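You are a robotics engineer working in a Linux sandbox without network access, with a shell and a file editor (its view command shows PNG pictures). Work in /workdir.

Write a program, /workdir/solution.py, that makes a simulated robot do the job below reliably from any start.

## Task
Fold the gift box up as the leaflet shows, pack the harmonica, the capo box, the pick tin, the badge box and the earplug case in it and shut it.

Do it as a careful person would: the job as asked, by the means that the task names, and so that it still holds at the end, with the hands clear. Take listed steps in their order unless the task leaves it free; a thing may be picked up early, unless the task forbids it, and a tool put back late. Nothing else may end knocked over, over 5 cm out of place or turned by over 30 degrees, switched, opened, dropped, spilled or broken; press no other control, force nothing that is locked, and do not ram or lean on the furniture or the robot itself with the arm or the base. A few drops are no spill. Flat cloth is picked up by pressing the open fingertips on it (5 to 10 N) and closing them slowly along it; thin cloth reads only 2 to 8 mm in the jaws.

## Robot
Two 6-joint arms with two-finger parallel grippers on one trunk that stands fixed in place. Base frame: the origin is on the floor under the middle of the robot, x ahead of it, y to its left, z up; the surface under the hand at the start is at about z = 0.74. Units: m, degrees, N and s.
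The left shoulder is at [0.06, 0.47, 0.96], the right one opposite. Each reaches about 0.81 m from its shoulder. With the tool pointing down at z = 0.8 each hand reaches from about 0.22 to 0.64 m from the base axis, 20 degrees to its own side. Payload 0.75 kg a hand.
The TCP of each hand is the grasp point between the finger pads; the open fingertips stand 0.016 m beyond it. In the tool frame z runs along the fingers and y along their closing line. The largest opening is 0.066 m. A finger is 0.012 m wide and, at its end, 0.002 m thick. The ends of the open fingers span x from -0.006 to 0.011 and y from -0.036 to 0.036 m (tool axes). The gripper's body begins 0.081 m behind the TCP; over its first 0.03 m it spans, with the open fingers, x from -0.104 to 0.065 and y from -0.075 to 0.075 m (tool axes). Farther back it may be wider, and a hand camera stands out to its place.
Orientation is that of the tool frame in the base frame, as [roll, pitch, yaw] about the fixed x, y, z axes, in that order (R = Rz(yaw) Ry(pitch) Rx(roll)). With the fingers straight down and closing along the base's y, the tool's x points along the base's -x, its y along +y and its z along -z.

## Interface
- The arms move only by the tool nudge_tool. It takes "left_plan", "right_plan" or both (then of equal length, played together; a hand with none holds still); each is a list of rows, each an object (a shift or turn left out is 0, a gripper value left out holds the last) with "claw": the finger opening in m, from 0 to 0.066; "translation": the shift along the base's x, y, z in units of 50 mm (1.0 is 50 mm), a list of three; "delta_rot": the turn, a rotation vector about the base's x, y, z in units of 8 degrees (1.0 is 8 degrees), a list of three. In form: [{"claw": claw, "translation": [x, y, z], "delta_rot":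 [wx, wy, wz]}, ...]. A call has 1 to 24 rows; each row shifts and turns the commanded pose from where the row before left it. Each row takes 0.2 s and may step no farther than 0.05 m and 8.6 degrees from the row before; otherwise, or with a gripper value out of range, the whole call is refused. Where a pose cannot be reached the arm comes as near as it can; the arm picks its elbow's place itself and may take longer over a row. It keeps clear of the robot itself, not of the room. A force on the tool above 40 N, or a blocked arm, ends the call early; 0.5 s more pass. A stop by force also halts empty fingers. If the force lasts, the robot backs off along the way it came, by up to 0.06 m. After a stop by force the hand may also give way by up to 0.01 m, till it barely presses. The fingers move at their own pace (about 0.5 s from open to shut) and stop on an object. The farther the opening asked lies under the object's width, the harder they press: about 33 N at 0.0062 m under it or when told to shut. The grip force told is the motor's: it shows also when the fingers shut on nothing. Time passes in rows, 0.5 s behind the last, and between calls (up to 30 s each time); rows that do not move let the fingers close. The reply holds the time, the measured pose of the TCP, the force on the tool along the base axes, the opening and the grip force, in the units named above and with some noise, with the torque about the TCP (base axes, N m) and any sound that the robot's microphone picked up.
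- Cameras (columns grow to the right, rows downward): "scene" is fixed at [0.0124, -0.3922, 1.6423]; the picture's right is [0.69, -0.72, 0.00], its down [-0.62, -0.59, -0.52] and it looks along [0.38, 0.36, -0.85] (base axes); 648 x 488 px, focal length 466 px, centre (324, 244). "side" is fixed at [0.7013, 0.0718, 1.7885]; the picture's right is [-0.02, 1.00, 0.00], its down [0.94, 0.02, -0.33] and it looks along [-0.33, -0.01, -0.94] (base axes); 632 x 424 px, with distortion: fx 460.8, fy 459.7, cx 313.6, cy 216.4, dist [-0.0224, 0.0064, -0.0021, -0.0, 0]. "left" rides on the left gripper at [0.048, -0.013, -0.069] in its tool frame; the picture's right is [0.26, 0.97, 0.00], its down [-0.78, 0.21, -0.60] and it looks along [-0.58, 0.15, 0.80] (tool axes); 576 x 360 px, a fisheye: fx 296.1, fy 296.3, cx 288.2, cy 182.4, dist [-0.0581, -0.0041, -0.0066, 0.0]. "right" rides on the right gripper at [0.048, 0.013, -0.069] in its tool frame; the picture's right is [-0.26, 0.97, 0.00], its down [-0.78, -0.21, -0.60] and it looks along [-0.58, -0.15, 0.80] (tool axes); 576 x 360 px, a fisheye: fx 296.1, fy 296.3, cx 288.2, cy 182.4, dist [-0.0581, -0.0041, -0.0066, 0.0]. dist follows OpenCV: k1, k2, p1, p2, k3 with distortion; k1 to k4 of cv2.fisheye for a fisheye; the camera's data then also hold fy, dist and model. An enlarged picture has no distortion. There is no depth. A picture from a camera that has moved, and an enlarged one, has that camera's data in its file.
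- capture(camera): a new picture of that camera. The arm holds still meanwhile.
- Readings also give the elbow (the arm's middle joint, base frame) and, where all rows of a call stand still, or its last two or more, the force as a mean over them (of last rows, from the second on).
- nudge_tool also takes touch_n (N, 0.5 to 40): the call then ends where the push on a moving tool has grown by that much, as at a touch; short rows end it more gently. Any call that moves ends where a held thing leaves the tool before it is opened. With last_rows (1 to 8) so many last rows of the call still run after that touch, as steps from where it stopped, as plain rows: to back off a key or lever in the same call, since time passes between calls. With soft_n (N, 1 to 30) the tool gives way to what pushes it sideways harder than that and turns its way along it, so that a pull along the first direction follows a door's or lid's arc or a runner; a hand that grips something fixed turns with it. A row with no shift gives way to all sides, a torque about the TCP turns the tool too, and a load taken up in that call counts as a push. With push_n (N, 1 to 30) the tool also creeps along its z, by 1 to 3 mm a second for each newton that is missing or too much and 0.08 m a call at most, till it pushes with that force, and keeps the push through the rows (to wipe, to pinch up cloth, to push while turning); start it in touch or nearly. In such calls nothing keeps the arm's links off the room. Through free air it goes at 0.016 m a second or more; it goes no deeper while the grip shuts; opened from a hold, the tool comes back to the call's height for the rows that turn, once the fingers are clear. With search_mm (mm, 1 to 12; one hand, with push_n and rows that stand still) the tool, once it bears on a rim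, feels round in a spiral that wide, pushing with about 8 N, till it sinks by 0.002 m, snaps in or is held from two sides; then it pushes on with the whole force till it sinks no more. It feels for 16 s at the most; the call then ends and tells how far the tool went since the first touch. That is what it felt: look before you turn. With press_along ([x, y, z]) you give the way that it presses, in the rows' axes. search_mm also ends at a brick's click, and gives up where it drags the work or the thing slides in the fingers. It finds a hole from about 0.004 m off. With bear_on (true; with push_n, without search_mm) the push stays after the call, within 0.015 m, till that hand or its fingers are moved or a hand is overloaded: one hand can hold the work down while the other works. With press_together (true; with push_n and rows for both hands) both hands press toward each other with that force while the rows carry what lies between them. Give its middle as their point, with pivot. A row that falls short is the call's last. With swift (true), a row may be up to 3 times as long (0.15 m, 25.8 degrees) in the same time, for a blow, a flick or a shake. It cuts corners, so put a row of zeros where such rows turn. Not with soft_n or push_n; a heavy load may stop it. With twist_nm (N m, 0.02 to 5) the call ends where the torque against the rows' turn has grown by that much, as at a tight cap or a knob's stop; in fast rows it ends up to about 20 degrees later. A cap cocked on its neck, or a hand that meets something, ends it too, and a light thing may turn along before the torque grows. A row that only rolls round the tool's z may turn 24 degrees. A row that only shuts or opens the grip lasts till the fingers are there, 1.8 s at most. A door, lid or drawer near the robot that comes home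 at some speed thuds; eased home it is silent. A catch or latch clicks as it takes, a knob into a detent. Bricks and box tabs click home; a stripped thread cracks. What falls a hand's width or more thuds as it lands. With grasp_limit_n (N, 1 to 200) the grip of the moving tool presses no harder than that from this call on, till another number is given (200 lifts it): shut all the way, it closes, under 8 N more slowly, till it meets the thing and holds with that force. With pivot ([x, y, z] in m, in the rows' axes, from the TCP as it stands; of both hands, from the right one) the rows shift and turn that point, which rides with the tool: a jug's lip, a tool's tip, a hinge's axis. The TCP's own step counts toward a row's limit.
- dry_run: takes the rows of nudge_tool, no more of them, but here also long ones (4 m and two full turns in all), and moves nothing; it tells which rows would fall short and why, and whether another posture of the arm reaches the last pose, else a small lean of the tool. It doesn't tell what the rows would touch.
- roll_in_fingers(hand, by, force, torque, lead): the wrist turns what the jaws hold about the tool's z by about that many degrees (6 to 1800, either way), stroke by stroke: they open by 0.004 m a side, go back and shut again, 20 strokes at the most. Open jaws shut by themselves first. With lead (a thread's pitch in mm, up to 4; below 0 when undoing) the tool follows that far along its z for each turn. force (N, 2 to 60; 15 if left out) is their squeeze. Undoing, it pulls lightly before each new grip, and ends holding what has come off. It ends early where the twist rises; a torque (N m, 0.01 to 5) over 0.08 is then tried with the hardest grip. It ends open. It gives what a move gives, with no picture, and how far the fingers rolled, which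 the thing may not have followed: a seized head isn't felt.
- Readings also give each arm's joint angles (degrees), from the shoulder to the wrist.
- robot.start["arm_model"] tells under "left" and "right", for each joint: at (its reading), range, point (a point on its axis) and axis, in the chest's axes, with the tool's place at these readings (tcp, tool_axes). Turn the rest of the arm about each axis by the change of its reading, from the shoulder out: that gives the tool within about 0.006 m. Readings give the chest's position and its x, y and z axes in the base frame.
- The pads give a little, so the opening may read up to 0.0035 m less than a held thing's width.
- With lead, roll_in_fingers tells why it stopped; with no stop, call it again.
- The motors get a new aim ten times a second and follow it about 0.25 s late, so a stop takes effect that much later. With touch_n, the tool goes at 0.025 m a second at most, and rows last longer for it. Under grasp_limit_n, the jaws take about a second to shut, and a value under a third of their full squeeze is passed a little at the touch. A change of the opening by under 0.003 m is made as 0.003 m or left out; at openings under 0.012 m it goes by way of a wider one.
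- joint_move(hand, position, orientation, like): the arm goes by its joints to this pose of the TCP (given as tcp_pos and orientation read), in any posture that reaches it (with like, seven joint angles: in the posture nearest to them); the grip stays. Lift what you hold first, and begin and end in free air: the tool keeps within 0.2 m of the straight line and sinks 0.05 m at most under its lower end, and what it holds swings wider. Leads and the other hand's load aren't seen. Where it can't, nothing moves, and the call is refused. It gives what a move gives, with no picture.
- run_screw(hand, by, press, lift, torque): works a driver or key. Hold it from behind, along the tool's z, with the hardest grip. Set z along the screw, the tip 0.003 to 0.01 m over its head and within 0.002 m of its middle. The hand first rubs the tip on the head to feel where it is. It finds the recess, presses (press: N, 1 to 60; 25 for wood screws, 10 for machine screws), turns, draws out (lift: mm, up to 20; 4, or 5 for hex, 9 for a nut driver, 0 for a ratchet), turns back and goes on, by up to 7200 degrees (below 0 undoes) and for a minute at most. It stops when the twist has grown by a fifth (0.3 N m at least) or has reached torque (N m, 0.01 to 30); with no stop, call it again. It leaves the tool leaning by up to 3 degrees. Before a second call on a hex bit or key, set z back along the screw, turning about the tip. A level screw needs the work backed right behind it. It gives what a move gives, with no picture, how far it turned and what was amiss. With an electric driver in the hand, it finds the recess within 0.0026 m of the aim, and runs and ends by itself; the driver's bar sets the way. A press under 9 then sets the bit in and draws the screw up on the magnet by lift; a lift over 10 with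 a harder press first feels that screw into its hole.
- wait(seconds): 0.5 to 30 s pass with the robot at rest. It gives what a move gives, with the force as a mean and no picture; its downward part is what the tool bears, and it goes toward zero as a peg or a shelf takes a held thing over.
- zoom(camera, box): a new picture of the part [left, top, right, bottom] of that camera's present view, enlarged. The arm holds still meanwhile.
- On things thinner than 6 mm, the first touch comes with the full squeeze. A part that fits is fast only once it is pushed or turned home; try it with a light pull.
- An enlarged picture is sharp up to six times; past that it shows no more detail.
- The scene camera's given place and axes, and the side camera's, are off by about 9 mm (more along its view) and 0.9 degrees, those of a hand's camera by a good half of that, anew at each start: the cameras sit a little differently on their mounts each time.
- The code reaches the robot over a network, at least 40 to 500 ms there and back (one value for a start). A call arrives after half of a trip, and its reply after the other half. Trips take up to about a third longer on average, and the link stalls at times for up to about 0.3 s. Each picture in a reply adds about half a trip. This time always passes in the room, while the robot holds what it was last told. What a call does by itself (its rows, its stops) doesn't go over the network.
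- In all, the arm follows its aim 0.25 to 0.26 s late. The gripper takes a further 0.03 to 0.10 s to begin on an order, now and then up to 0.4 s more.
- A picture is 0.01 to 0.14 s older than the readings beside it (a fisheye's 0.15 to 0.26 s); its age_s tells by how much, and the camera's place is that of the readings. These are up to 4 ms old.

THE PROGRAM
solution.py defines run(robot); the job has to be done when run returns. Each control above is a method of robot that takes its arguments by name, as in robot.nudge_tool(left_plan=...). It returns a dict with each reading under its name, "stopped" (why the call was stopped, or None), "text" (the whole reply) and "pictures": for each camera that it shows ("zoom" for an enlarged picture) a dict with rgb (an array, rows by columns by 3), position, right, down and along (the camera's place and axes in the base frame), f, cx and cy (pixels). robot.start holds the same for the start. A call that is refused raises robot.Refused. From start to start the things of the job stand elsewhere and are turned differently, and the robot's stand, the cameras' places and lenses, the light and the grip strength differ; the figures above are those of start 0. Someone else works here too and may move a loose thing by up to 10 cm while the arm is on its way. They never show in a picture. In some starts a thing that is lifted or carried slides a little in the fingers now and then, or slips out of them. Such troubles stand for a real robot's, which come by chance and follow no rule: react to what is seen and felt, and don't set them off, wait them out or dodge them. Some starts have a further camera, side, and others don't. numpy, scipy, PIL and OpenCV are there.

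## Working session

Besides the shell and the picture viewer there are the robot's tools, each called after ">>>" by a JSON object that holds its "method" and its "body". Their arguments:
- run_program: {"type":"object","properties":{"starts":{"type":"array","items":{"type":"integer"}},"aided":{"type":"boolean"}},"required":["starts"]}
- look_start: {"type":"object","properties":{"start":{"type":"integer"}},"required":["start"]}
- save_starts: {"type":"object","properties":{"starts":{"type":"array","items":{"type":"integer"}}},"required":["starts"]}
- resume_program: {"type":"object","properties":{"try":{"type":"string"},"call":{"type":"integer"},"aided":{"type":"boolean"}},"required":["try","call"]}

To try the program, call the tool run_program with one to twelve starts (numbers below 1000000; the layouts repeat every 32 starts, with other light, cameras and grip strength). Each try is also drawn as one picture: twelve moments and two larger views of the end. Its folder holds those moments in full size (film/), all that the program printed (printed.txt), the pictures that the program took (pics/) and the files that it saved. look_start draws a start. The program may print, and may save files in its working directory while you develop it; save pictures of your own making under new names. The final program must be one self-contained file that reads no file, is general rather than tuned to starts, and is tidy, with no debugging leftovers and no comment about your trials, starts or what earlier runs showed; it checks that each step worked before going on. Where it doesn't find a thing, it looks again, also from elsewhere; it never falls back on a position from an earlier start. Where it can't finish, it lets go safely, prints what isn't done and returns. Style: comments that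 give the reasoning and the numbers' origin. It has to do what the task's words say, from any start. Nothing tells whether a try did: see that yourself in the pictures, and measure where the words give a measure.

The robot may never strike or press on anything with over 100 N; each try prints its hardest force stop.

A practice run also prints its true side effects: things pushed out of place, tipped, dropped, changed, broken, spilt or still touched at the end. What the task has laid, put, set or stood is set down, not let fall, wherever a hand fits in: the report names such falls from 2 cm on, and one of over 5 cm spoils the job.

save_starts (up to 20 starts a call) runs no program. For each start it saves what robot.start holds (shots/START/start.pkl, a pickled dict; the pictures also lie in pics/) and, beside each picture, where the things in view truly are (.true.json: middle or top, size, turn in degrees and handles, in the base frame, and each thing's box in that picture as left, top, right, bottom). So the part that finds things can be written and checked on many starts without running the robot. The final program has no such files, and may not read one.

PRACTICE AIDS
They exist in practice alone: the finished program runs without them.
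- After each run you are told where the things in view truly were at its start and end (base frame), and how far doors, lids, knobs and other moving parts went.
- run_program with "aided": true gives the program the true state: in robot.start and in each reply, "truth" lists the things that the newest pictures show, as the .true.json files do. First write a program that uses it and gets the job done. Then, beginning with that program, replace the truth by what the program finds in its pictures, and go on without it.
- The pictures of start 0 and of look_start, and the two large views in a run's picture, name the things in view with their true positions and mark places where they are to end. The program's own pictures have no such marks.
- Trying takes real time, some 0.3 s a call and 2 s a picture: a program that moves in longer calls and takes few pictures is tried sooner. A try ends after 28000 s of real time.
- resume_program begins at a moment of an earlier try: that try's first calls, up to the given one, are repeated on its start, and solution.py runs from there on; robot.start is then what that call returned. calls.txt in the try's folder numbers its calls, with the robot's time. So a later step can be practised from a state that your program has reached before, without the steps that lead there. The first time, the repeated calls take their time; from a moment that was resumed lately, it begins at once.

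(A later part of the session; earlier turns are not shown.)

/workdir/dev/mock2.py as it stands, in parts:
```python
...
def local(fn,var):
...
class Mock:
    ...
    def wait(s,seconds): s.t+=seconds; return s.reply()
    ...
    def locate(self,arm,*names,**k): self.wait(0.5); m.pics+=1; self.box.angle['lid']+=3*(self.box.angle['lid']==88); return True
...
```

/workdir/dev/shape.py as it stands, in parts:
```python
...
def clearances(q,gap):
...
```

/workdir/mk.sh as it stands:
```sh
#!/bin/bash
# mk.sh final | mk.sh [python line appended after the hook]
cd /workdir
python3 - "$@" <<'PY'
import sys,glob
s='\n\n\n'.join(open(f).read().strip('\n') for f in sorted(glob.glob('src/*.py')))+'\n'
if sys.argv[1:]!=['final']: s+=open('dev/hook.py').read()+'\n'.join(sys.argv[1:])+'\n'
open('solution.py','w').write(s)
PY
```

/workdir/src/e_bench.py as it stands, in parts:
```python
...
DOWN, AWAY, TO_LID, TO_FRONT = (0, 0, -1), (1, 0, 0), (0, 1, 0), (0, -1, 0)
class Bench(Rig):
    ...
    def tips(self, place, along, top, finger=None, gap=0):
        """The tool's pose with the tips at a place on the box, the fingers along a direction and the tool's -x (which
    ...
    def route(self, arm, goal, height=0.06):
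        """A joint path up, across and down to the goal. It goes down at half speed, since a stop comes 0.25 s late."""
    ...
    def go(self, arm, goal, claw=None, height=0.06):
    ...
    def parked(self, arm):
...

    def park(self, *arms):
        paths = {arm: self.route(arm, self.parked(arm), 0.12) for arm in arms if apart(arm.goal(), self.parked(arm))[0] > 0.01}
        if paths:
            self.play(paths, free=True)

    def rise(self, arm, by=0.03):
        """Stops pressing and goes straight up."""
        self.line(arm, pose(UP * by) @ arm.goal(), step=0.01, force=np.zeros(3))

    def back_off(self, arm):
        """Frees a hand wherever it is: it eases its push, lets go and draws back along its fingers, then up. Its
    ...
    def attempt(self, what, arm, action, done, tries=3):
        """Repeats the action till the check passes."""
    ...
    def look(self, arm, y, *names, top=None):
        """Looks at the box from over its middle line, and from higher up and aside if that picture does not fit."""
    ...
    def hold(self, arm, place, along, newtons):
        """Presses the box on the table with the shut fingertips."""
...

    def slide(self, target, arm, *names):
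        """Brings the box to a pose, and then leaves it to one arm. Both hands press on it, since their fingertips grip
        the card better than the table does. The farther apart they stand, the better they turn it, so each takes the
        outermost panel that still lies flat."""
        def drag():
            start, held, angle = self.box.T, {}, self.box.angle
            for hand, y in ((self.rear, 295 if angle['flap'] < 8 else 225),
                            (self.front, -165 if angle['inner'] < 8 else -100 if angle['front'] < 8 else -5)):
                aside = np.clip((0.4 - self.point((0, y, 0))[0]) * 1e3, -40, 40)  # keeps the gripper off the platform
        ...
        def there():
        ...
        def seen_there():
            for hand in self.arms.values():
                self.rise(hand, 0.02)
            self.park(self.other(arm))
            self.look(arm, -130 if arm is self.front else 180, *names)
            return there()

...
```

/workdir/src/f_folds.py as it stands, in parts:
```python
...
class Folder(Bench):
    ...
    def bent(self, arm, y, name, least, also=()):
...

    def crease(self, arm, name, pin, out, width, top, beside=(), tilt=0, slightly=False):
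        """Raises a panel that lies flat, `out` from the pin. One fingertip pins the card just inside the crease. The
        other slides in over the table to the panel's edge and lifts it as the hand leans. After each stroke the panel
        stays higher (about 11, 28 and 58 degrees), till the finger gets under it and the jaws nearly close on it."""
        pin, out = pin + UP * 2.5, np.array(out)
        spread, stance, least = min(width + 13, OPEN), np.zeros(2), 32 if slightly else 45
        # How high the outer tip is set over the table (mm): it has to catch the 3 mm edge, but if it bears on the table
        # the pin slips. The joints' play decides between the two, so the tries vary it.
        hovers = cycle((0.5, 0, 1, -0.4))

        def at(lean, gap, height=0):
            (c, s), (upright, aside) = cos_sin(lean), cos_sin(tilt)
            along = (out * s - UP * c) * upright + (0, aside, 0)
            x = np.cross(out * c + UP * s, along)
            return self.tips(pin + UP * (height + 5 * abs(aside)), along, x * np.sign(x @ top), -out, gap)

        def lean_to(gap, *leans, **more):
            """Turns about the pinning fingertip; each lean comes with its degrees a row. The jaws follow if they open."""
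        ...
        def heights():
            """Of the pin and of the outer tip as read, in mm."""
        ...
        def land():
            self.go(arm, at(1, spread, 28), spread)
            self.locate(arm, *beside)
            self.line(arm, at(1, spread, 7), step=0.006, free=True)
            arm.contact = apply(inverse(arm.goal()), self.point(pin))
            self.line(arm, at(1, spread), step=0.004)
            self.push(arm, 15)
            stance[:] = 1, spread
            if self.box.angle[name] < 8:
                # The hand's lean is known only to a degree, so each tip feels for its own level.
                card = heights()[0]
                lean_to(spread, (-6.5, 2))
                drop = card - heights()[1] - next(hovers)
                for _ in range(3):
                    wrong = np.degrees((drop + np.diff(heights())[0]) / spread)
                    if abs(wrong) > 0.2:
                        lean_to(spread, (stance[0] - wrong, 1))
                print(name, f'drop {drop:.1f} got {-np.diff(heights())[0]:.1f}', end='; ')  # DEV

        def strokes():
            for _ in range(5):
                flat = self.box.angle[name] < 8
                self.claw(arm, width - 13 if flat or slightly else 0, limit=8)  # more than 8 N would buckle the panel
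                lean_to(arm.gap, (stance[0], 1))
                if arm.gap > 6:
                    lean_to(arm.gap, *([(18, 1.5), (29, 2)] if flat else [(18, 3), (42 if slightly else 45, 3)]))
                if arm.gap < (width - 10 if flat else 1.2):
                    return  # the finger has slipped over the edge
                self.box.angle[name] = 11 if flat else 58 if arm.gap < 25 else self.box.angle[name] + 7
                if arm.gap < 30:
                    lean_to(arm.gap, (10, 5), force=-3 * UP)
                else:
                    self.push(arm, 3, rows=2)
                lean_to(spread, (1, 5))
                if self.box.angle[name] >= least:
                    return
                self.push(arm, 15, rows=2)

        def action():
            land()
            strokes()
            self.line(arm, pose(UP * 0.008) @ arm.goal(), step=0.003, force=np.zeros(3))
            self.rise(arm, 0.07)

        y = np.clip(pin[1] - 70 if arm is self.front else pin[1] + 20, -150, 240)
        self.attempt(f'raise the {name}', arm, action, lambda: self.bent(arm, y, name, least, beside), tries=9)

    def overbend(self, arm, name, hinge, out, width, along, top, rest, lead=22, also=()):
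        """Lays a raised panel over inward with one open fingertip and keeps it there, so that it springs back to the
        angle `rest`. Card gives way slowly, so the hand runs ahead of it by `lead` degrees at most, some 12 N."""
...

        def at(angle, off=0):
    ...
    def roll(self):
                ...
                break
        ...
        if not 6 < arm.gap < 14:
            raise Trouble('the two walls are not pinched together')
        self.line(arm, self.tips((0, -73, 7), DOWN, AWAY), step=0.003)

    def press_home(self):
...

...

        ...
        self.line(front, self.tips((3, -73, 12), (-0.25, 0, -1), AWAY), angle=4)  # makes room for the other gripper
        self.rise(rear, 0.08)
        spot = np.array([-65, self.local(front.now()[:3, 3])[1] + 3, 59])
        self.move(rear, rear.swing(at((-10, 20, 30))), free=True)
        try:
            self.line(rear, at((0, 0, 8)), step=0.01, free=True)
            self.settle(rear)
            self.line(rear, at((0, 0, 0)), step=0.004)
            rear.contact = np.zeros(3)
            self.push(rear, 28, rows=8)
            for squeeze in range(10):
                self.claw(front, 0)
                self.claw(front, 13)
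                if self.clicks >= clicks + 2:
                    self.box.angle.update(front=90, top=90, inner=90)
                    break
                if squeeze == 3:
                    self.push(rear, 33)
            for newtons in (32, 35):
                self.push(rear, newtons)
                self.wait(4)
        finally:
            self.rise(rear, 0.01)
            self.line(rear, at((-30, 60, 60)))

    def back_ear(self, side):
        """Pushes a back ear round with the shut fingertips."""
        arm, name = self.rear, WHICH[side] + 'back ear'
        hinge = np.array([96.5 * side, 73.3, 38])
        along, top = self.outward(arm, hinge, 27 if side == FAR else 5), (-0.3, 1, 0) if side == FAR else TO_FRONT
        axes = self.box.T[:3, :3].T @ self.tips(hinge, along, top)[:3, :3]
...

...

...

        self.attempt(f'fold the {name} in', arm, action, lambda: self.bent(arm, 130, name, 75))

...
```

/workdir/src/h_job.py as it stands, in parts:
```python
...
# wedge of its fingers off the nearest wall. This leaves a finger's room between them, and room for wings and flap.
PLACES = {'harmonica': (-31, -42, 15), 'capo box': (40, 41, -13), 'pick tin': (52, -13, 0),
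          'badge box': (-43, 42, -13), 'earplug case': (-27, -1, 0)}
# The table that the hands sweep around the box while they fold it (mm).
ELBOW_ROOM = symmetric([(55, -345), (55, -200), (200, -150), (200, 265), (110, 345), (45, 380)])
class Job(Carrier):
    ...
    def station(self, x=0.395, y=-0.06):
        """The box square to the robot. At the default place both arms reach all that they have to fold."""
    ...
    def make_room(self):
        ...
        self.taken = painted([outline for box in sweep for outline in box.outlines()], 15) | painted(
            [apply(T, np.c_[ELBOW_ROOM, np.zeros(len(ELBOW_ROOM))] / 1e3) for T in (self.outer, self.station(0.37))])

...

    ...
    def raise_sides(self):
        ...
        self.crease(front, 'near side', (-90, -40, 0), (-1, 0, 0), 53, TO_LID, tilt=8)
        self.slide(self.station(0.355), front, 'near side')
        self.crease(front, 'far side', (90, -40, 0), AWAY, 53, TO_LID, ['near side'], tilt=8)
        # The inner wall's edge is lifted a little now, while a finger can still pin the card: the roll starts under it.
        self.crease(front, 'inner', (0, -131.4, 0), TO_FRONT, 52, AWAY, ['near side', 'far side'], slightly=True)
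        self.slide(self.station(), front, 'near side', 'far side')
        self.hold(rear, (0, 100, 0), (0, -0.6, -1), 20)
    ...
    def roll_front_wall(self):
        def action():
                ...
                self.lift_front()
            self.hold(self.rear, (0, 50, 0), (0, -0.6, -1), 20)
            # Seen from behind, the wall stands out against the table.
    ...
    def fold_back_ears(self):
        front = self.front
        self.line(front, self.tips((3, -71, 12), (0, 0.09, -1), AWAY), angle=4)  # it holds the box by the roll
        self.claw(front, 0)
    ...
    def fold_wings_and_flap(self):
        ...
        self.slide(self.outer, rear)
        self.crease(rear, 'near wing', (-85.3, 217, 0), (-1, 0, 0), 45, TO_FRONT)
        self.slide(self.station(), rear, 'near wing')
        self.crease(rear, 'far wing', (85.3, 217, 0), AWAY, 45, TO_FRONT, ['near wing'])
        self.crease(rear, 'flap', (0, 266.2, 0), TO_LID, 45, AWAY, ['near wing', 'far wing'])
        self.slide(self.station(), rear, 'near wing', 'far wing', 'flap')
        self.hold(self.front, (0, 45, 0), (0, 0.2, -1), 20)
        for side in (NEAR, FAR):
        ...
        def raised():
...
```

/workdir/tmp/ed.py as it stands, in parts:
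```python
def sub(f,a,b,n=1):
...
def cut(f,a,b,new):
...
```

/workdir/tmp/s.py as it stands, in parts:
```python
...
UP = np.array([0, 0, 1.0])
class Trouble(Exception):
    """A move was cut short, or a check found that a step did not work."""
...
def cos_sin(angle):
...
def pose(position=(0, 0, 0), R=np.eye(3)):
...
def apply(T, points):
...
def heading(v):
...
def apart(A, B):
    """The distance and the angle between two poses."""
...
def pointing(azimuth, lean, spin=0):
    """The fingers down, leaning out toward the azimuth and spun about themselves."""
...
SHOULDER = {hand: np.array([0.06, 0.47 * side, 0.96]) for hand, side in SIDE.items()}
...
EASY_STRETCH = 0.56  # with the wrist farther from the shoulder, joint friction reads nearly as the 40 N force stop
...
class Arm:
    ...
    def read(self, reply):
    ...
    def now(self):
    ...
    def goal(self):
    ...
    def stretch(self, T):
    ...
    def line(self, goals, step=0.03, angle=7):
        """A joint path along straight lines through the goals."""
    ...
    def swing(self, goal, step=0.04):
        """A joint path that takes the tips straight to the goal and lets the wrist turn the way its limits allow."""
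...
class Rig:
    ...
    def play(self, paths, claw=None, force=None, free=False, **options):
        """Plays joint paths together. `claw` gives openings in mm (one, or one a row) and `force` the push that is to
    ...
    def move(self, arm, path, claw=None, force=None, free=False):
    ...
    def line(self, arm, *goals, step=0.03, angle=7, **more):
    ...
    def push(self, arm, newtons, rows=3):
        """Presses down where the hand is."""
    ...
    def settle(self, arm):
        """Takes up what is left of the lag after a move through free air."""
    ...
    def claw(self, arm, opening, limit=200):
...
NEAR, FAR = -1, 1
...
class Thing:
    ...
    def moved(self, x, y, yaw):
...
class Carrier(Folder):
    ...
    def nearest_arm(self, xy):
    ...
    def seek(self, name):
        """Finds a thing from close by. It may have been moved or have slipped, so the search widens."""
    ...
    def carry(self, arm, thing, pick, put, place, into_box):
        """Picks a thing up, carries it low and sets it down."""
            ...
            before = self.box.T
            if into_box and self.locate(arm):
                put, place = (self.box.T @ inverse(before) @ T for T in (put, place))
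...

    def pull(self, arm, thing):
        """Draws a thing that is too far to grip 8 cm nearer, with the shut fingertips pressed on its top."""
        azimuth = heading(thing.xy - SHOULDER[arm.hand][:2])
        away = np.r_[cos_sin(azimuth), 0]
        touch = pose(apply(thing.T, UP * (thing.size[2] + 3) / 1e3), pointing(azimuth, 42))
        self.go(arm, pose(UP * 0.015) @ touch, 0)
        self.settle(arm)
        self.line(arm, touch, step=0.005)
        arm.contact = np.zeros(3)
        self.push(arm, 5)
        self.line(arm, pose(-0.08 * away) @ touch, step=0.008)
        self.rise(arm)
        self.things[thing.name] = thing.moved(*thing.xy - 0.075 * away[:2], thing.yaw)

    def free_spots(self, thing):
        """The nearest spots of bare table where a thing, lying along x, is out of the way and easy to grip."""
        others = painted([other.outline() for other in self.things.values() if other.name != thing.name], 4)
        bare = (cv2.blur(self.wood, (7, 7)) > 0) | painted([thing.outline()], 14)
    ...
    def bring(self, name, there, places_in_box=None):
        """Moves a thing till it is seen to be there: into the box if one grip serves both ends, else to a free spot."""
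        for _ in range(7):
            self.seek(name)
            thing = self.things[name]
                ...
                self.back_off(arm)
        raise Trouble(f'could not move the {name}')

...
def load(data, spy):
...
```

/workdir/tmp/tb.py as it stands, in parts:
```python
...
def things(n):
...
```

```bash
cd /workdir && cat tmp/ed.py && cat > tmp/e1.py <<'E'
exec(open('/workdir/tmp/ed.py').read())
# ---- crease
sub('f', "def crease(self, arm, name, pin, out, width, top, beside=(), tilt=0, slightly=False):", "def crease(self, arm, name, pin, out, width, top, tilt=0, slightly=False):")
sub('f', "hovers = cycle((0.5, 0, 1, -0.4))", "hovers = cycle((0.2, -0.1, 0.6, -0.4, 1))")
sub('f', "self.locate(arm, *beside)", "self.locate(arm)")
sub('f', "lean_to(spread, (-6.5, 2))", "lean_to(spread, (-6.5, 2), force=-8 * UP)  # the lean itself adds the other 7 N")
sub('f', """                        lean_to(spread, (stance[0] - wrong, 1))
                print(name, f'drop {drop:.1f} got {-np.diff(heights())[0]:.1f}', end='; ')  # DEV
""", """                        lean_to(spread, (stance[0] - wrong, 1), force=-15 * UP)
                print(name, f'{drop:.1f} {-np.diff(heights())[0]:.1f}', end='; ')  # DEV
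""")
sub('f', """                else:
                    self.push(arm, 3, rows=2)
""", """                else:  # jaws that went on closing would draw the eased pin into the crease
                    self.move(arm, [arm.aim] * 2, claw=arm.gap + 3, force=-3 * UP)
""")
cut('f', "        y = np.clip(pin[1] - 70", "    def overbend", """        def raised():  # seen from aside, a flat panel and a steep one look much alike, so what was felt has a say
            felt = self.box.angle[name]
            self.look(arm, np.clip(pin[1] - 70 if arm is self.front else pin[1] + 20, -150, 240), name)
            if abs(self.box.angle[name] - felt) > 28:
                self.box.angle[name] = felt
            return self.box.angle[name] >= least

        self.attempt(f'raise the {name}', arm, action, raised, tries=9)

""")
sub('e', "def slide(self, target, arm, *names):", "def slide(self, target, arm):")
sub('e', "self.look(arm, -130 if arm is self.front else 180, *names)", "self.look(arm, -130 if arm is self.front else 180)")
sub('h', "self.slide(self.station(0.355), front, 'near side')", "self.slide(self.station(0.34), front)")
sub('h', "AWAY, 53, TO_LID, ['near side'], tilt=8)", "AWAY, 53, TO_LID, tilt=8)")
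sub('h', "52, AWAY, ['near side', 'far side'], slightly=True)", "52, AWAY, slightly=True)")
sub('h', "self.slide(self.station(), front, 'near side', 'far side')", "self.slide(self.station(), front)")
sub('h', "self.slide(self.station(), rear, 'near wing')\n", "self.slide(self.station(), rear)\n")
sub('h', "45, TO_FRONT, ['near wing'])", "45, TO_FRONT)")
sub('h', "45, AWAY, ['near wing', 'far wing'])", "45, AWAY)")
sub('h', "self.slide(self.station(), rear, 'near wing', 'far wing', 'flap')", "self.slide(self.station(), rear)")
sub('h', "self.station(0.37))])", "self.station(0.36))])")
# ---- roll
sub('f', """            raise Trouble('the two walls are not pinched together')
        self.line(arm, self.tips((0, -73, 7), DOWN, AWAY), step=0.003)
""", """            raise Trouble('the two walls are not pinched together')
""")
sub('f', "self.bent(arm, 130, name, 75))", "self.bent(arm, 130, name, 62))")
# ---- pull and bring
cut('g', "    def pull(self", "    def free_spots", '''    def pull(self, arm, thing):
        """Hooks the shut fingertips behind a thing that is too far to grip, and draws it some 8 cm nearer."""
        azimuth = heading(thing.xy - SHOULDER[arm.hand][:2])
        away = np.r_[cos_sin(azimuth), 0]
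        behind = min(thing.size[:2] / 2e3 / (abs(away @ thing.T[:3, :2]) + 1e-6)) + 0.022

        def at(distance):
            poses = [pose(apply(thing.T, UP * 0.009) + away * distance, pointing(azimuth, lean)) for lean in range(0, 46, 3)]
            return next((T for T in poses if arm.stretch(T) < EASY_STRETCH), poses[-1])

        self.go(arm, pose(UP * 0.025) @ at(behind), 0)
        self.settle(arm)
        self.line(arm, *map(at, behind - np.linspace(0, 0.09, 4)), step=0.008)
        self.rise(arm)
        self.things[thing.name] = thing.moved(*thing.xy - 0.075 * away[:2], thing.yaw)

''')
cut('g', "        for _ in range(7):\n            self.seek(name)", "        raise Trouble(f'could not move the {name}')", '''        for _ in range(10):
            try:
                self.seek(name)
                thing = self.things[name]
                if there(thing):
                    return
                arm = self.nearest_arm(thing.xy)
                direct = self.plan(arm, thing, places_in_box(thing) if places_in_box else [])
                plan = direct if direct[0] < 90 else self.plan(arm, thing, self.free_spots(thing))
                if plan[0] < 150:
                    self.carry(arm, thing, *plan[1:], into_box=plan is direct)
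                else:
                    self.pull(arm, thing)
            except Trouble as trouble:
                print(f'move the {name}: {trouble}')
                self.back_off(self.nearest_arm(self.things[name].xy))
''')
cut('h', "PLACES = {", "# The table that", """PLACES = {'harmonica': (-29, -42, 15), 'capo box': (-36, 42, -13), 'pick tin': (49, 31, -6),
          'badge box': (-30, -2, 0), 'earplug case': (56, -27, 6)}
""")
E
python3 tmp/e1.py; cat dev/mock2.py | head -150
```

```text
def sub(f,a,b,n=1):
    f='/workdir/'+f if '/' in f else __import__('glob').glob(f'/workdir/src/{f}*')[0]
    s=open(f).read(); assert s.count(a)>=1,(f,a); assert n==0 or s.count(a)==n,(f,a,s.count(a)); open(f,'w').write(s.replace(a,b))
def cut(f,a,b,new):
    f=__import__('glob').glob(f'/workdir/src/{f}*')[0]; s=open(f).read(); assert s.count(a)==1,(a,s.count(a)); i=s.index(a); j=s.index(b,i) if b else len(s); open(f,'w').write(s[:i]+new+s[j:])
"""Kinematic stand-in: python3 dev/mock2.py START... (runs solution.py with vision patched out)"""
import sys,pickle,json,glob,os,numpy as np
exec(open('/workdir/dev/geom.py').read()+open('/workdir/dev/kin.py').read()+open('/workdir/dev/shape.py').read())
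SAG=np.array([0,0.17,0.08,0.9,0.5,0]); PLAY=np.array([0.21,1.1,0.54,0.12,0.37,0.26])
EDGE=[254,270,218,256,182,162,262,228,262,208,260,198,208,264,266,224,282,258,210,204,218,262,202,215,252,280,274,156,278,202,252,274]
FAST=os.environ.get('FAST')
def frames():
    f=sys._getframe(1)
    while f: yield f; f=f.f_back
def local(fn,var):
    return next((f.f_locals.get(var) for f in frames() if f.f_code.co_name==fn),None)
class Mock:
    class Refused(Exception): pass
    def __init__(s,n):
        s.start=pickle.load(open(f'/workdir/shots/{n}/start.pkl','rb')); s.T=T={}
        for f in glob.glob(f'/workdir/shots/{n}/pics/*.true.json'):
            for t in json.load(open(f))['things']: T[t['name']]=t
        s.q={};s.cmd={};s.s={};s.gap={};s.t=0;s.n=0;s.pics=0;s.low=[];s.worst={}
        for h in ('left','right'):
            q=np.delete(s.start[h+'_joint angles'],2); s.q[h]=q; s.s[h]=q-SAG*gravity(h,q); s.cmd[h]=fk(h,s.s[h]); s.gap[h]=0.066
    def adopt(s,job):
        for h,a in job.arms.items(): s.gap[h]=a.gap/1e3; s.cmd[h]=a.command; s.q[h]=a.q; s.s[h]=a.q-SAG*gravity(h,a.q)
    def reply(s,text=''):
        s.n+=1; r={'stopped':None,'text':text,'pictures':{},'time':s.t}
        for h,q in s.q.items():
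            T=fk(h,q); r.update({h+'_tcp_pos':T[:3,3].tolist(),h+'_orientation':Rot.from_matrix(T[:3,:3]).as_euler('xyz',degrees=True).tolist(),h+'_joint angles':np.insert(q,2,0).tolist(),h+'_finger_gap':s.gap[h],h+'_contact_force':[0,0,0]})
        return r
    def grip(s,w,names):
        if 'claw' in names and 'strokes' in names and w<0.045:
            a=s.job.box.angle[local('strokes','name')]; return (local('strokes','width')+5 if a<8 else 45 if a<20 or local('strokes','slightly') else 20)/1e3
        if 'claw' in names and w==0:
            if 'carry' in names and 'go' not in names: return local('carry','width')/1e3-0.001
            if 'go' not in names: return 0.003
        if 'roll' in names and w==0.006: return 0.009
        return w
    def nudge_tool(s,left_plan=None,right_plan=None,**kw):
        names=[f.f_code.co_name for f in frames()]; job=s.job
        where='/'.join([n for n in names if n not in ('call','play','move','line','attempt','action','nudge_tool','<lambda>','frames','run','<module>','<listcomp>','main')][::-1][:3])
        for i in range(len(left_plan or right_plan)):
          for h,P in (('left',left_plan),('right',right_plan)):
            for row in (P or [])[i:i+1]:
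                t=np.array(row.get('translation',[0,0,0]))*0.05; w=np.array(row.get('delta_rot',[0,0,0]))*8
                assert np.linalg.norm(t)<=0.05 and np.linalg.norm(w)<=8.6 and len(P)<=24
                C=s.cmd[h]=pose(s.cmd[h][:3,3]+t,rv(w)@s.cmd[h][:3,:3]); qc=ik(h,C,s.q[h])
                assert qc is not None, 'mock: out of reach '+where
                s.s[h]=np.clip(s.s[h],qc-PLAY,qc+PLAY); s.q[h]=s.s[h]+SAG*gravity(h,s.q[h])
                if 'claw' in row: s.gap[h]=s.grip(row['claw'],names)
                P=np.concatenate([v[0] for k,v in arm_parts(h,s.q[h],s.gap[h]).items()]); P=P[P[:,2]<0.768]
                if len(P) and not {'bring','drag'}&set(names): s.low.append(job.local(P)[::3,:2])
          found={}
          Q={h:job.arms[h].aim if job.arms[h].force.any() and not P_ else q for (h,q),P_ in zip(s.q.items(),(left_plan,right_plan))}
          if not FAST: found={k:v*1e3 for k,v in {**clearances(Q,s.gap),**s.boxgaps(Q)}.items() if v<(0.03 if k[0]=='L' else 0.008)}
          for h,q in s.q.items():
              if abs(q[4])<12: found[h+' q5']=abs(q[4])
              r=np.linalg.norm(fk(h,q,True)[2][4]-SH[h])
              if r>0.565: found[h+' r']=-r*1e3
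          for k,v in found.items(): d=s.worst.setdefault(where,{}); d[k]=min(d.get(k,99),round(v))
        s.t+=0.5+0.2*len(left_plan or right_plan); return s.reply('heard: click, click' if 'press_home' in names and 'claw' in names and not job.clicks else '')
    def boxgaps(s,Q):
        G=s.G; out={}
        if not s.job.box: return out
        parts={h:arm_parts(h,Q[h],s.gap[h]) for h in s.q}
        for n,F in s.job.box.frames().items():
            P=G['PRISMS'][n][0]
            if abs(F[2,2])>0.999 and F[2,3]<0.745: continue
            for h in s.q:
                for a,(A,r) in parts[h].items():
                    if a not in ('finger','upper'): out[f'{h[0]}{a}-{n}']=(app(inv(F),A)@P[:,:3].T-P[:,3]).max(1).min()-r
        return out
    def wait(s,seconds): s.t+=seconds; return s.reply()
    def capture(s,camera): s.n+=1; s.pics+=1; return {'text':'','stopped':None,'pictures':{camera:s.start['pictures'][camera]}}
def main(n):
    m=Mock(n); G={}; exec(compile(open('/workdir/solution.py').read(),'solution.py','exec'),G); m.G=G; Job=G['Job']; t=m.T['gift box']
    def calib(self):
        self.box=G['Box'].lying(*t['centre'][:2],t['yaw']); self.park(*self.arms.values()); self.wood[:]=(G['CELLS'][...,0]>EDGE[n]/1e3)&(abs(G['CELLS'][...,1])<0.59)&(G['CELLS'][...,0]<0.72); self.wood[(G["CELLS"][...,0]>0.62)&(abs(G["CELLS"][...,1])<0.27)]=-1
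    def spot(self,picture,name,xy,radius,**k):
        if name not in self.things:
            i=m.T.get(name,{'centre':[0.5,0.45],'yaw':0})
            if np.linalg.norm(xy-i['centre'][:2])>radius: return False
            self.things[name]=G['Thing'](name,*i['centre'][:2],i['yaw'])
        return True
    def locate(self,arm,*names,**k): self.wait(0.5); m.pics+=1; self.box.angle['lid']+=3*(self.box.angle['lid']==88); return True
    def view(self,arm):
        self.wait(0.5); m.pics+=1; return PIC
    PIC=G['Picture'](m.start['pictures']['left']); PIC.colour['wood'][:]=False
    Job.note_table=lambda *a:0; Job.calibrate_arms=calib; Job.spot=spot; Job.locate=locate; Job.view=view; G['QUIET']=True
    plan0,pull0=Job.plan,Job.pull
    def plan(self,arm,thing,places):
        r=plan0(self,arm,thing,places)
        if places: print(f'{thing.name[:4]}{">box" if len(places)==3 else ""}:{r[0]:.0f}',end=' ')
        return r
    Job.plan=plan; Job.pull=lambda *a:(print('PULL',end=' '),pull0(*a))
    os.chdir('/workdir/tmp'); print(n,end=' '); G['run'](m); print('   calls',m.n,'pics',m.pics,'time',round(m.t))
    for k,v in m.worst.items():
        if not FAST or min(v.values())<-580: print('    ',k,v)
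    if m.low: np.save('low.npy',np.concatenate(m.low))
if __name__=='__main__':
    for n in sys.argv[1:]: main(int(n))
```

```bash
cd /workdir && cat > tmp/e2.py <<'E'
exec(open('/workdir/tmp/ed.py').read())
cut('e', "    def park(self, *arms):", "    def rise(self", '''    def at_work(self, *arms):
        return [arm for arm in arms if apart(arm.goal(), self.parked(arm))[0] > 0.012]

    def park(self, *arms):
        if paths := {arm: self.route(arm, self.parked(arm), 0.12) for arm in self.at_work(*arms)}:
            self.play(paths, free=True)

''')
sub('g', "                self.back_off(self.nearest_arm(self.things[name].xy))\n", "                for arm in self.at_work(self.front, self.rear):\n                    self.back_off(arm)\n")
cut('f', "        self.rise(rear, 0.08)\n        spot = np.array([-65", "    def back_ear", '''        self.rise(rear, 0.08)
        spot = np.array([-65, self.local(front.now()[:3, 3])[1] + 3, 59])
        self.move(rear, rear.swing(at((-35, 120, 45))), free=True)  # the wrist turns well clear of the other gripper
        try:
            self.line(rear, at((-10, 20, 30)), free=True)
            self.line(rear, at((0, 0, 8)), step=0.01, free=True)
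            self.settle(rear)
            self.line(rear, at((0, 0, 0)), step=0.004)
            rear.contact = np.zeros(3)
            self.push(rear, 28, rows=8)
            for squeeze in range(10):
                self.claw(front, 0)
                self.claw(front, 13)
                if self.clicks >= clicks + 2:
                    self.box.angle.update(front=90, top=90, inner=90)
                    break
                if squeeze == 3:
                    self.push(rear, 33)
            for newtons in (31, 34):
                self.push(rear, newtons)
                self.wait(4)
        finally:
            self.rise(rear, 0.01)
            self.line(rear, at((-30, 60, 60)), at((-35, 120, 60)))

''')
E
python3 tmp/e2.py; ./mk.sh; python3 dev/mock2.py 0 2>&1 | cut -c1-330
```

```text
0 harm:10 pick:12 near side 13.4 13.4; far side 0.9 1.0; inner 12.3 12.3; 287 !! ['heard: click, click']
near wing 13.0 13.0; far wing -0.1 -0.1; flap 12.3 12.3; harm>box:17 capo>box:inf capo:inf PULL capo>box:35 pick>box:14 badg>box:20 earp>box:6 DONE 682
   calls 682 pics 62 time 1309
     make_room/bring/carry {'rd405-leaflet': -22}
     make_room/bring/seek {'rd405-leaflet': -13}
     raise_sides/crease/land {'rbar-platform': 6}
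     raise_sides/crease/strokes {'rbar-platform': 6, 'rbar-table': -2}
     raise_sides/overbend/go {'right r': -579}
     raise_sides/overbend {'right r': -570}
     roll_front_wall/hold/go {'Lbar-Rd405': 27}
     roll_front_wall/hold/push {'ld405-far side': 2, 'lbar-table': -2, 'lfish-table': 6}
     roll_front_wall/hold/rise {'lbar-table': -1, 'lfish-table': 7, 'ld405-far side': 4, 'ld405-far back ear': 7}
     roll_front_wall/roll/follow {'rfish-near tab': 3, 'rfish-inner': 6, 'Lbar-Rbar': 27}
     roll_front_wall/press_home {'Lfinger-Rfish': 23}
     roll_front_wall/press_home/push {'Lfinger-Rfish': 24, 'Lbar-Rfish': 18, 'lbar-platform': 5, 'lfish-near side': 4}
     roll_front_wall/press_home/claw {'Lfinger-Rfish': 23}
     roll_front_wall/press_home/rise {'Lbar-Rfish': 19, 'lbar-platform': 5, 'Lfinger-Rfish': 23}
     fold_back_ears/back_ear {'Ld405-Rbar': 15, 'Ld405-Rmotor': 15, 'Ld405-Rfish': 22, 'Lfish-Rbar': 14}
     fold_wings_and_flap/crease/strokes {'lbar-table': 0}
     fold_wings_and_flap/slide/drag {'rfish-near side': -1}
     fold_wings_and_flap/crease/land {'left r': -567}
     fold_wings_and_flap/overbend {'Ld405-Rbar': 26}
     raise_back_wall/hold/push {'rfish-top': 1, 'rfish-front': 3, 'rfish-inner': 0, 'rfish-near front ear': 3}
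     raise_back_wall/lift_lid/go {'lfish-flap': 3}
     raise_back_wall/lift_lid/claw {'lfish-flap': 3}
     raise_back_wall/raise_back {'lfish-flap': -1, 'lmotor-flap': 0, 'lfish-lid': -1, 'lwrist-flap': -2, 'lbar-flap': 2}
     raise_back_wall/rise {'rfish-near front ear': 3, 'rfish-front': 0, 'rfish-top': -1, 'rfish-inner': 1}
     pack/bring/carry {'rfish-near side': 4, 'rd405-leaflet': -51, 'rfinger-leaflet': -43, 'rbar-leaflet': -40, 'rmotor-leaflet': -4}
     pack/bring/seek {'rd405-leaflet': -85, 'rfinger-leaflet': -21, 'rbar-leaflet': -9, 'rmotor-leaflet': -9}
     pack/bring/pull {'rd405-leaflet': -113, 'rfinger-leaflet': -123, 'rbar-leaflet': -62, 'rmotor-leaflet': -47, 'rfish-leaflet': -49}
     shut/close_lid {'Lfinger-Rfinger': 27}
     shut/close_lid/lower {'Lfinger-Rfinger': 27, 'lfish-lid': 2}
```

```bash
cd /workdir && cat dev/shape.py | head -60; python3 - <<'E'
import json,glob
for n in (0,2,3,16,26):
    T={}
    for f in glob.glob(f'/workdir/shots/{n}/pics/*.true.json'):
        for t in json.load(open(f))['things']: T[t['name']]=t
    print(n,[(k,t.get('centre'),t.get('size'),t.get('yaw')) for k,t in T.items() if not k.startswith('gift') and k not in ('harmonica','capo box','pick tin','badge box','earplug case')])
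E
python3 mont.py tmp/m.png 2 1 shots/0/pics/000_side.png shots/26/pics/000_scene.png shots/16/pics/000_scene.png shots/3/pics/000_scene.png
```

```text
from scipy.spatial import cKDTree
def _box(x0,x1,y0,y1,z0,z1,d=8):
    G=np.stack(np.meshgrid(*[np.linspace(a,b,int((b-a)/d)+2) for a,b in ((x0,x1),(y0,y1),(z0,z1))]),-1).reshape(-1,3)
    return G[(G==[x0,y0,z0]).any(1)|(G==[x1,y1,z1]).any(1)]/1e3
BODY={'bar':_box(-22,22,-75,75,-111,-81),'d405':_box(-104,-20,-22,22,-135,-88),'fish':_box(20,65,-30,30,-100,-62),'motor':_box(-35,35,-35,35,-170,-111)}
def finger_pts(gap):
    P=[]
    for s in (1,-1):
        for d in np.arange(0,97,4.):
            e=min(d,55)
            for x in np.linspace(-5-0.376*e,5+0.18*min(d,70),5):
                for y in (0.106*e,1.9+0.47*e): P.append([x+3.4,s*(gap*500+y),16-d])
    return np.array(P)/1e3
def arm_parts(h,q,gap):
    T,ax,pt=fk(h,q,True); parts={k:(app(T,v),0) for k,v in BODY.items()}; parts['finger']=(app(T,finger_pts(gap)),0)
    parts['wrist']=(np.linspace(pt[4],app(T,[0,0,-0.17]),4),0.035); parts['forearm']=(np.linspace(pt[2],pt[4],30),0.03); parts['upper']=(np.linspace(pt[1],pt[2],30),0.04)
    return parts
def clearances(q,gap):
    P={h:arm_parts(h,q[h],gap[h]) for h in q}; out={}
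    for a,(A,ra) in P['left'].items():
        t=cKDTree(A)
        for b,(B,rb) in P['right'].items():
            if np.linalg.norm(A.mean(0)-B.mean(0))<0.33: out[f'L{a}-R{b}']=t.query(B,distance_upper_bound=0.12)[0].min()-ra-rb
    for h in P:
        for a,(A,r) in P[h].items():
            if a!='upper': out[f'{h[0]}{a}-platform']=np.hypot(np.maximum(A[:,0]-0.17,0),np.maximum(A[:,2]-0.835,0)).min()-r-0.02
            if a!='finger': out[f'{h[0]}{a}-table']=A[:,2].min()-r-0.743
            out[f'{h[0]}{a}-leaflet']=(0.60-A[:,0]+np.maximum(A[:,2]-0.74,0)*0.2+10*(abs(A[:,1])>0.3)+10*(A[:,2]>0.98)).min()-r
    return out
0 []
2 []
3 []
16 []
26 []
```

View /workdir/tmp/m.png

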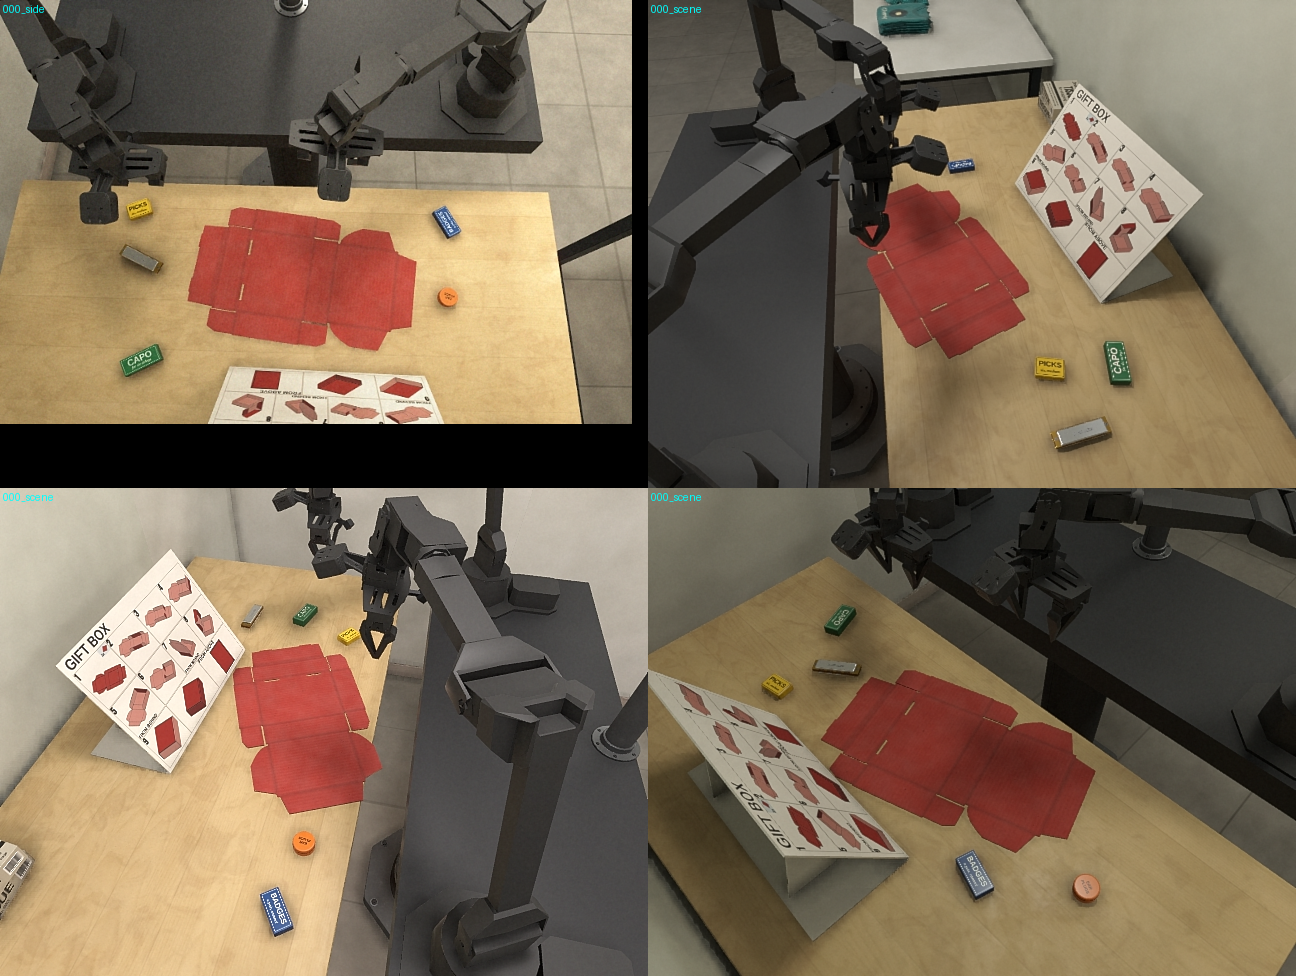

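```bash
cd /workdir && cat mockall.sh; time ./mockall.sh 2>&1 | sed -E 's/(near|far) (side|wing) [-0-9.]+ [-0-9.]+; //g; s/(inner|flap) [-0-9.]+ [-0-9.]+; //g' | cut -c1-220 | tail -70
```

```text
#!/bin/bash
cd /workdir; (FAST=1 python3 dev/mock2.py $(seq 0 15) > tmp/m1.txt 2>&1 &  FAST=1 python3 dev/mock2.py $(seq 16 31) > tmp/m2.txt 2>&1; wait)
python3 - <<'PY'
import re
s=open('/workdir/tmp/m1.txt').read()+open('/workdir/tmp/m2.txt').read()
s=re.sub(r"\d+ !! \['heard: click, click'\]\n","",s); s=re.sub(r"DONE \d+\n +calls (\d+).*",r"ok \1",s); s=re.sub(r"\w+>box:[12]?\d ","",s)
for l in s.split('\n'):
    if 'not done yet' not in l: print(l[:170])
PY
0 harm:10 pick:12 capo>box:inf capo:inf PULL capo>box:35 
1 capo:10 pick:15 badg:6 ok 692
2 capo:18 pick:6 harm>box:inf harm:inf PULL ok 682
3 harm:16 capo:3 badg:inf PULL badg:13 pick>box:35 ok 697
4 capo:13 badg:8 ok 675
5 pick:9 badg:9 ok 680
6 pick:15 ok 663
7 harm:5 capo:9 earp:4 ok 690
8 pick:9 badg:10 harm>box:31 ok 677
9 harm:4 capo:8 badg:8 ok 690
10 capo:15 pick:5 ok 675
11 harm:3 ok 665
12 harm:5 capo:5 badg:14 earp:10 ok 703
13 harm:18 capo:6 pick:3 ok 690
14 capo:13 pick:2 ok 675
15 harm:5 earp:5 ok 677
16 capo:6 pick:12 earp:7 harm>box:132 harm:164 PULL ok 698
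17 pick:11 badg:4 ok 677
18 capo:6 pick:6 badg:10 earp:4 ok 706
19 harm:6 pick:13 badg:10 ok 693
20 badg:14 earp:5 ok 672
     find_all/calib/park {'left r': -594}
21 capo:5 pick:8 ok 675
22 capo:6 earp:17 ok 678
23 harm:8 badg:8 ok 681
24 pick:5 badg:3 ok 675
25 harm:2 pick:8 earp:3 ok 690
26 badg:4 capo>box:inf capo:inf PULL capo>box:43 ok 667
27 capo:12 badg:3 ok 675
28 badg:11 ok 660
29 harm:6 capo:10 pick:5 ok 689
30 pick:7 badg:4 ok 675
31 pick:14 harm>box:30 ok 661

real	3m24.048s
user	6m35.499s
sys	0m6.024s
```

```bash
cd /workdir && cat > dev/armgap.py <<'E'
import sys,glob,pickle,numpy as np,collections
exec(open('/workdir/dev/geom.py').read()+open('/workdir/dev/kin.py').read()+open('/workdir/dev/shape.py').read())
S=collections.defaultdict(list)
for d in sorted(sum((glob.glob('/workdir/runs/%03d_start*'%int(a)) for a in sys.argv[1:]),[])):
    L=pickle.load(open(d+'/log.pkl','rb'))
    for r in L:
        if r['name']!='nudge_tool' or 'arms' not in r: continue
        A=r['arms']
        if np.linalg.norm(A['left']['T'][:3,3]-A['right']['T'][:3,3])>0.3: continue
        c={k:v for k,v in clearances({h:A[h]['q'] for h in A},{h:A[h]['gap']/1e3 for h in A}).items() if k[0]=='L'}
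        if c:
            k=min(c,key=c.get); st=[s for s in r['stack'] if s.split(':')[0] not in('line','push','claw','settle','wait')]
            S[' '.join(st[:2])].append((round(c[k]*1e3),k,d.split('start')[1],r['n']))
for k,v in sorted(S.items(),key=lambda kv:min(kv[1]))[:18]: print(k,len(v),sorted(v)[:3])
E
python3 dev/armgap.py 70
```

```text
Traceback (most recent call last):
  File "/workdir/dev/armgap.py", line 13, in <module>
    S[' '.join(st[:2])].append((round(c[k]*1e3),k,d.split('start')[1],r['n']))
                                ~~~~~^^^^^^^^^^
OverflowError: cannot convert float infinity to integer
```

```bash
cd /workdir && sed -i "s/if k\[0\]=='L'}/if k[0]=='L' and v<1}/" dev/armgap.py && python3 dev/armgap.py 70
```

```text
draw_back:978 back_off:983 12 [(0, 'Ld405-Rfish', '0', 468), (1, 'Ld405-Rbar', '0', 467), (1, 'Ld405-Rfish', '26', 460)]
rise:971 back_off:983 6 [(0, 'Ld405-Rfish', '26', 461), (1, 'Ld405-Rfish', '0', 469), (1, 'Ld405-Rfish', '26', 455)]
rise:971 action:1785 3 [(1, 'Ld405-Rbar', '0', 464), (2, 'Ld405-Rmotor', '26', 450), (55, 'Lbar-Rfinger', '2', 482)]
go:958 hold:1021 46 [(1, 'Ld405-Rbar', '26', 456), (22, 'Ld405-Rwrist', '0', 748), (39, 'Ld405-Rwrist', '1', 742)]
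back_off:983 roll_front_wall:1787 10 [(1, 'Ld405-Rfish', '26', 457), (1, 'Ld405-Rfish', '26', 458), (2, 'Ld405-Rmotor', '0', 465)]
action:1252 overbend:1266 129 [(9, 'Ld405-Rbar', '0', 753), (10, 'Ld405-Rbar', '26', 713), (12, 'Ld405-Rbar', '0', 765)]
action:1247 overbend:1266 37 [(10, 'Ld405-Rbar', '0', 752), (13, 'Ld405-Rbar', '0', 764), (13, 'Ld405-Rbar', '26', 700)]
action:1421 back_ear:1427 15 [(10, 'Ld405-Rmotor', '26', 507), (10, 'Lfish-Rbar', '0', 527), (12, 'Ld405-Rfish', '0', 516)]
press_home:1381 action:1781 9 [(10, 'Ld405-Rwrist', '0', 462), (10, 'Ld405-Rwrist', '26', 448), (25, 'Lfinger-Rfish', '16', 412)]
action:1784 roll_front_wall:1787 3 [(10, 'Ld405-Rwrist', '0', 463), (11, 'Ld405-Rwrist', '26', 449), (28, 'Lbar-Rbar', '2', 481)]
follow:1341 roll:1355 74 [(12, 'Lbar-Rbar', '0', 455), (12, 'Lbar-Rbar', '26', 441), (14, 'Lbar-Rbar', '0', 456)]
press_home:1383 action:1781 7 [(16, 'Lfinger-Rfish', '16', 413), (21, 'Lfinger-Rfish', '1', 480), (26, 'Lfinger-Rfish', '26', 483)]
press_home:1384 action:1781 13 [(16, 'Lfinger-Rfish', '16', 414), (18, 'Lfinger-Rfish', '16', 415), (23, 'Lfinger-Rfish', '1', 481)]
lower:1487 close_lid:1508 21 [(17, 'Lfinger-Rfinger', '26', 946), (17, 'Lfinger-Rfinger', '26', 947), (18, 'Lfinger-Rfinger', '26', 949)]
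roll:1356 action:1780 10 [(18, 'Lbar-Rbar', '0', 458), (22, 'Lbar-Rbar', '0', 486), (22, 'Lbar-Rbar', '26', 444)]
roll:1367 action:1780 10 [(18, 'Lbar-Rbar', '0', 459), (22, 'Lbar-Rbar', '0', 487), (22, 'Lbar-Rbar', '26', 445)]
close_lid:1509 action:1863 18 [(18, 'Lfinger-Rfinger', '26', 948), (20, 'Ld405-Rbar', '0', 994), (21, 'Lfinger-Rfinger', '26', 950)]
press_home:1378 action:1781 10 [(19, 'Lbar-Rbar', '0', 460), (23, 'Lbar-Rbar', '0', 488), (23, 'Lbar-Rbar', '26', 446)]
```

```bash
cd /workdir && cat > tmp/e3.py <<'E'
exec(open('/workdir/tmp/ed.py').read())
sub('h', "self.hold(self.rear, (0, 50, 0), (0, -0.6, -1), 20)", "self.hold(self.rear, (0, 62, 0), (0, -0.6, -1), 20)")
sub('h', "self.hold(self.front, (0, 45, 0), (0, 0.2, -1), 20)", "self.hold(self.front, (0, 36, 0), (0, 0.28, -1), 20)")
sub('h', "self.tips((3, -71, 12), (0, 0.09, -1), AWAY)", "self.tips((-10, -71, 12), (0, 0.09, -1), AWAY)")
sub('f', "(-0.3, 1, 0) if side == FAR else TO_FRONT", "(-0.3, 1, 0) if side == FAR else (-0.9, -1, 0)")
E
python3 tmp/e3.py; ./mk.sh; (python3 dev/mock2.py 0 > tmp/a.txt 2>&1 & python3 dev/mock2.py 30 > tmp/b.txt 2>&1; wait); cat tmp/a.txt tmp/b.txt | grep -v "^ *pack\|leaflet" | cut -c1-250
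```

```text
0 harm:10 pick:12 near side 13.4 13.4; far side 0.9 1.0; inner 12.3 12.3; 287 !! ['heard: click, click']
near wing 13.0 13.0; far wing -0.1 -0.1; flap 12.3 12.3; harm>box:17 capo>box:inf capo:inf PULL capo>box:35 pick>box:14 badg>box:20 earp>box:6 DONE 682
   calls 682 pics 62 time 1310
     raise_sides/crease/land {'rbar-platform': 6}
     raise_sides/crease/strokes {'rbar-platform': 6, 'rbar-table': -2}
     raise_sides/overbend/go {'right r': -579}
     raise_sides/overbend {'right r': -570}
     roll_front_wall/hold/go {'Lbar-Rd405': 27}
     roll_front_wall/hold/push {'ld405-far side': 2, 'lbar-table': -2, 'lfish-table': 6}
     roll_front_wall/hold/rise {'lbar-table': -1, 'lfish-table': 7, 'ld405-far side': 4, 'ld405-far back ear': 7}
     roll_front_wall/roll/follow {'rfish-near tab': 3, 'rfish-inner': 6}
     roll_front_wall/press_home {'Lfinger-Rfish': 23}
     roll_front_wall/press_home/push {'Lfinger-Rfish': 24, 'Lbar-Rfish': 18, 'lbar-platform': 5, 'lfish-near side': 4}
     roll_front_wall/press_home/claw {'Lfinger-Rfish': 23}
     roll_front_wall/press_home/rise {'Lbar-Rfish': 19, 'lbar-platform': 5, 'Lfinger-Rfish': 23}
     fold_back_ears/back_ear {'Lbar-Rbar': 3, 'Lfish-Rbar': 23}
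     fold_wings_and_flap/crease/strokes {'lbar-table': 0}
     fold_wings_and_flap/slide/drag {'rfish-near side': -1}
     fold_wings_and_flap/crease/land {'left r': -567}
     fold_wings_and_flap/hold/push {'rbar-top': 0, 'rbar-inner': 1, 'rbar-front': 5}
     raise_back_wall/slide/drag {'rbar-front': 3, 'rbar-top': 0, 'rbar-inner': 2}
     raise_back_wall/hold/push {'rfish-top': 1, 'rfish-front': 3, 'rfish-inner': 0, 'rfish-near front ear': 3}
     raise_back_wall/lift_lid/go {'lfish-flap': 3}
     raise_back_wall/lift_lid/claw {'lfish-flap': 3}
     raise_back_wall/raise_back {'lfish-flap': -1, 'lmotor-flap': 0, 'lfish-lid': -1, 'lwrist-flap': -2, 'lbar-flap': 2}
     raise_back_wall/rise {'rfish-near front ear': 3, 'rfish-front': 0, 'rfish-top': -1, 'rfish-inner': 1}
     shut/close_lid {'Lfinger-Rfinger': 27}
     shut/close_lid/lower {'Lfinger-Rfinger': 27, 'lfish-lid': 2}
30 pick:7 badg:4 near side 13.2 13.2; far side 0.6 0.7; inner 12.3 12.3; 288 !! ['heard: click, click']
near wing 12.9 12.9; far wing -0.5 -0.4; flap 12.4 12.4; harm>box:10 capo>box:9 pick>box:14 badg>box:19 earp>box:13 DONE 675
   calls 675 pics 61 time 1284
     raise_sides/crease/land {'lbar-platform': 4}
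     raise_sides/crease/strokes {'lbar-platform': 4, 'lbar-table': -2}
     raise_sides/overbend/go {'left r': -579}
     raise_sides/overbend {'left r': -570}
     roll_front_wall/hold/go {'Ld405-Rbar': 27}
     roll_front_wall/hold/push {'rd405-far side': 2, 'rbar-table': -2, 'rfish-table': 6}
     roll_front_wall/hold/rise {'rbar-table': -1, 'rfish-table': 7, 'rd405-far side': 4, 'rd405-far back ear': 8}
     roll_front_wall/roll/follow {'lfish-near tab': 3, 'lfish-inner': 6}
     roll_front_wall/press_home {'Lfish-Rfinger': 22}
     roll_front_wall/press_home/push {'Lfish-Rfinger': 24, 'Lfish-Rbar': 18, 'rbar-platform': 5, 'rfish-near side': 4}
     roll_front_wall/press_home/claw {'Lfish-Rfinger': 24}
     roll_front_wall/press_home/rise {'Lfish-Rbar': 19, 'rbar-platform': 6, 'Lfish-Rfinger': 22}
     fold_back_ears/back_ear {'Lbar-Rbar': 3, 'Lbar-Rfish': 22}
     fold_wings_and_flap/crease/strokes {'rbar-table': 0}
     fold_wings_and_flap/slide/drag {'lfish-near side': -1}
     fold_wings_and_flap/crease/land {'right r': -568}
     fold_wings_and_flap/hold/push {'lbar-top': 0, 'lbar-inner': 1, 'lbar-front': 5}
     raise_back_wall/slide/drag {'lbar-front': 3, 'lbar-top': 0, 'lbar-inner': 2}
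     raise_back_wall/hold/push {'lfish-top': 1, 'lfish-front': 3, 'lfish-inner': 0, 'lfish-near front ear': 3}
     raise_back_wall/lift_lid/go {'rfish-flap': 3}
     raise_back_wall/lift_lid/claw {'rfish-flap': 3}
     raise_back_wall/raise_back {'rfish-flap': -1, 'rmotor-flap': 0, 'rfish-lid': -1, 'rwrist-flap': -2, 'rbar-flap': 2}
     raise_back_wall/rise {'lfish-near front ear': 3, 'lfish-front': 0, 'lfish-top': -1, 'lfish-inner': 1}
     shut/close_lid {'Lfinger-Rfinger': 27}
     shut/close_lid/lower {'Lfinger-Rfinger': 27, 'rfish-lid': 2}
```

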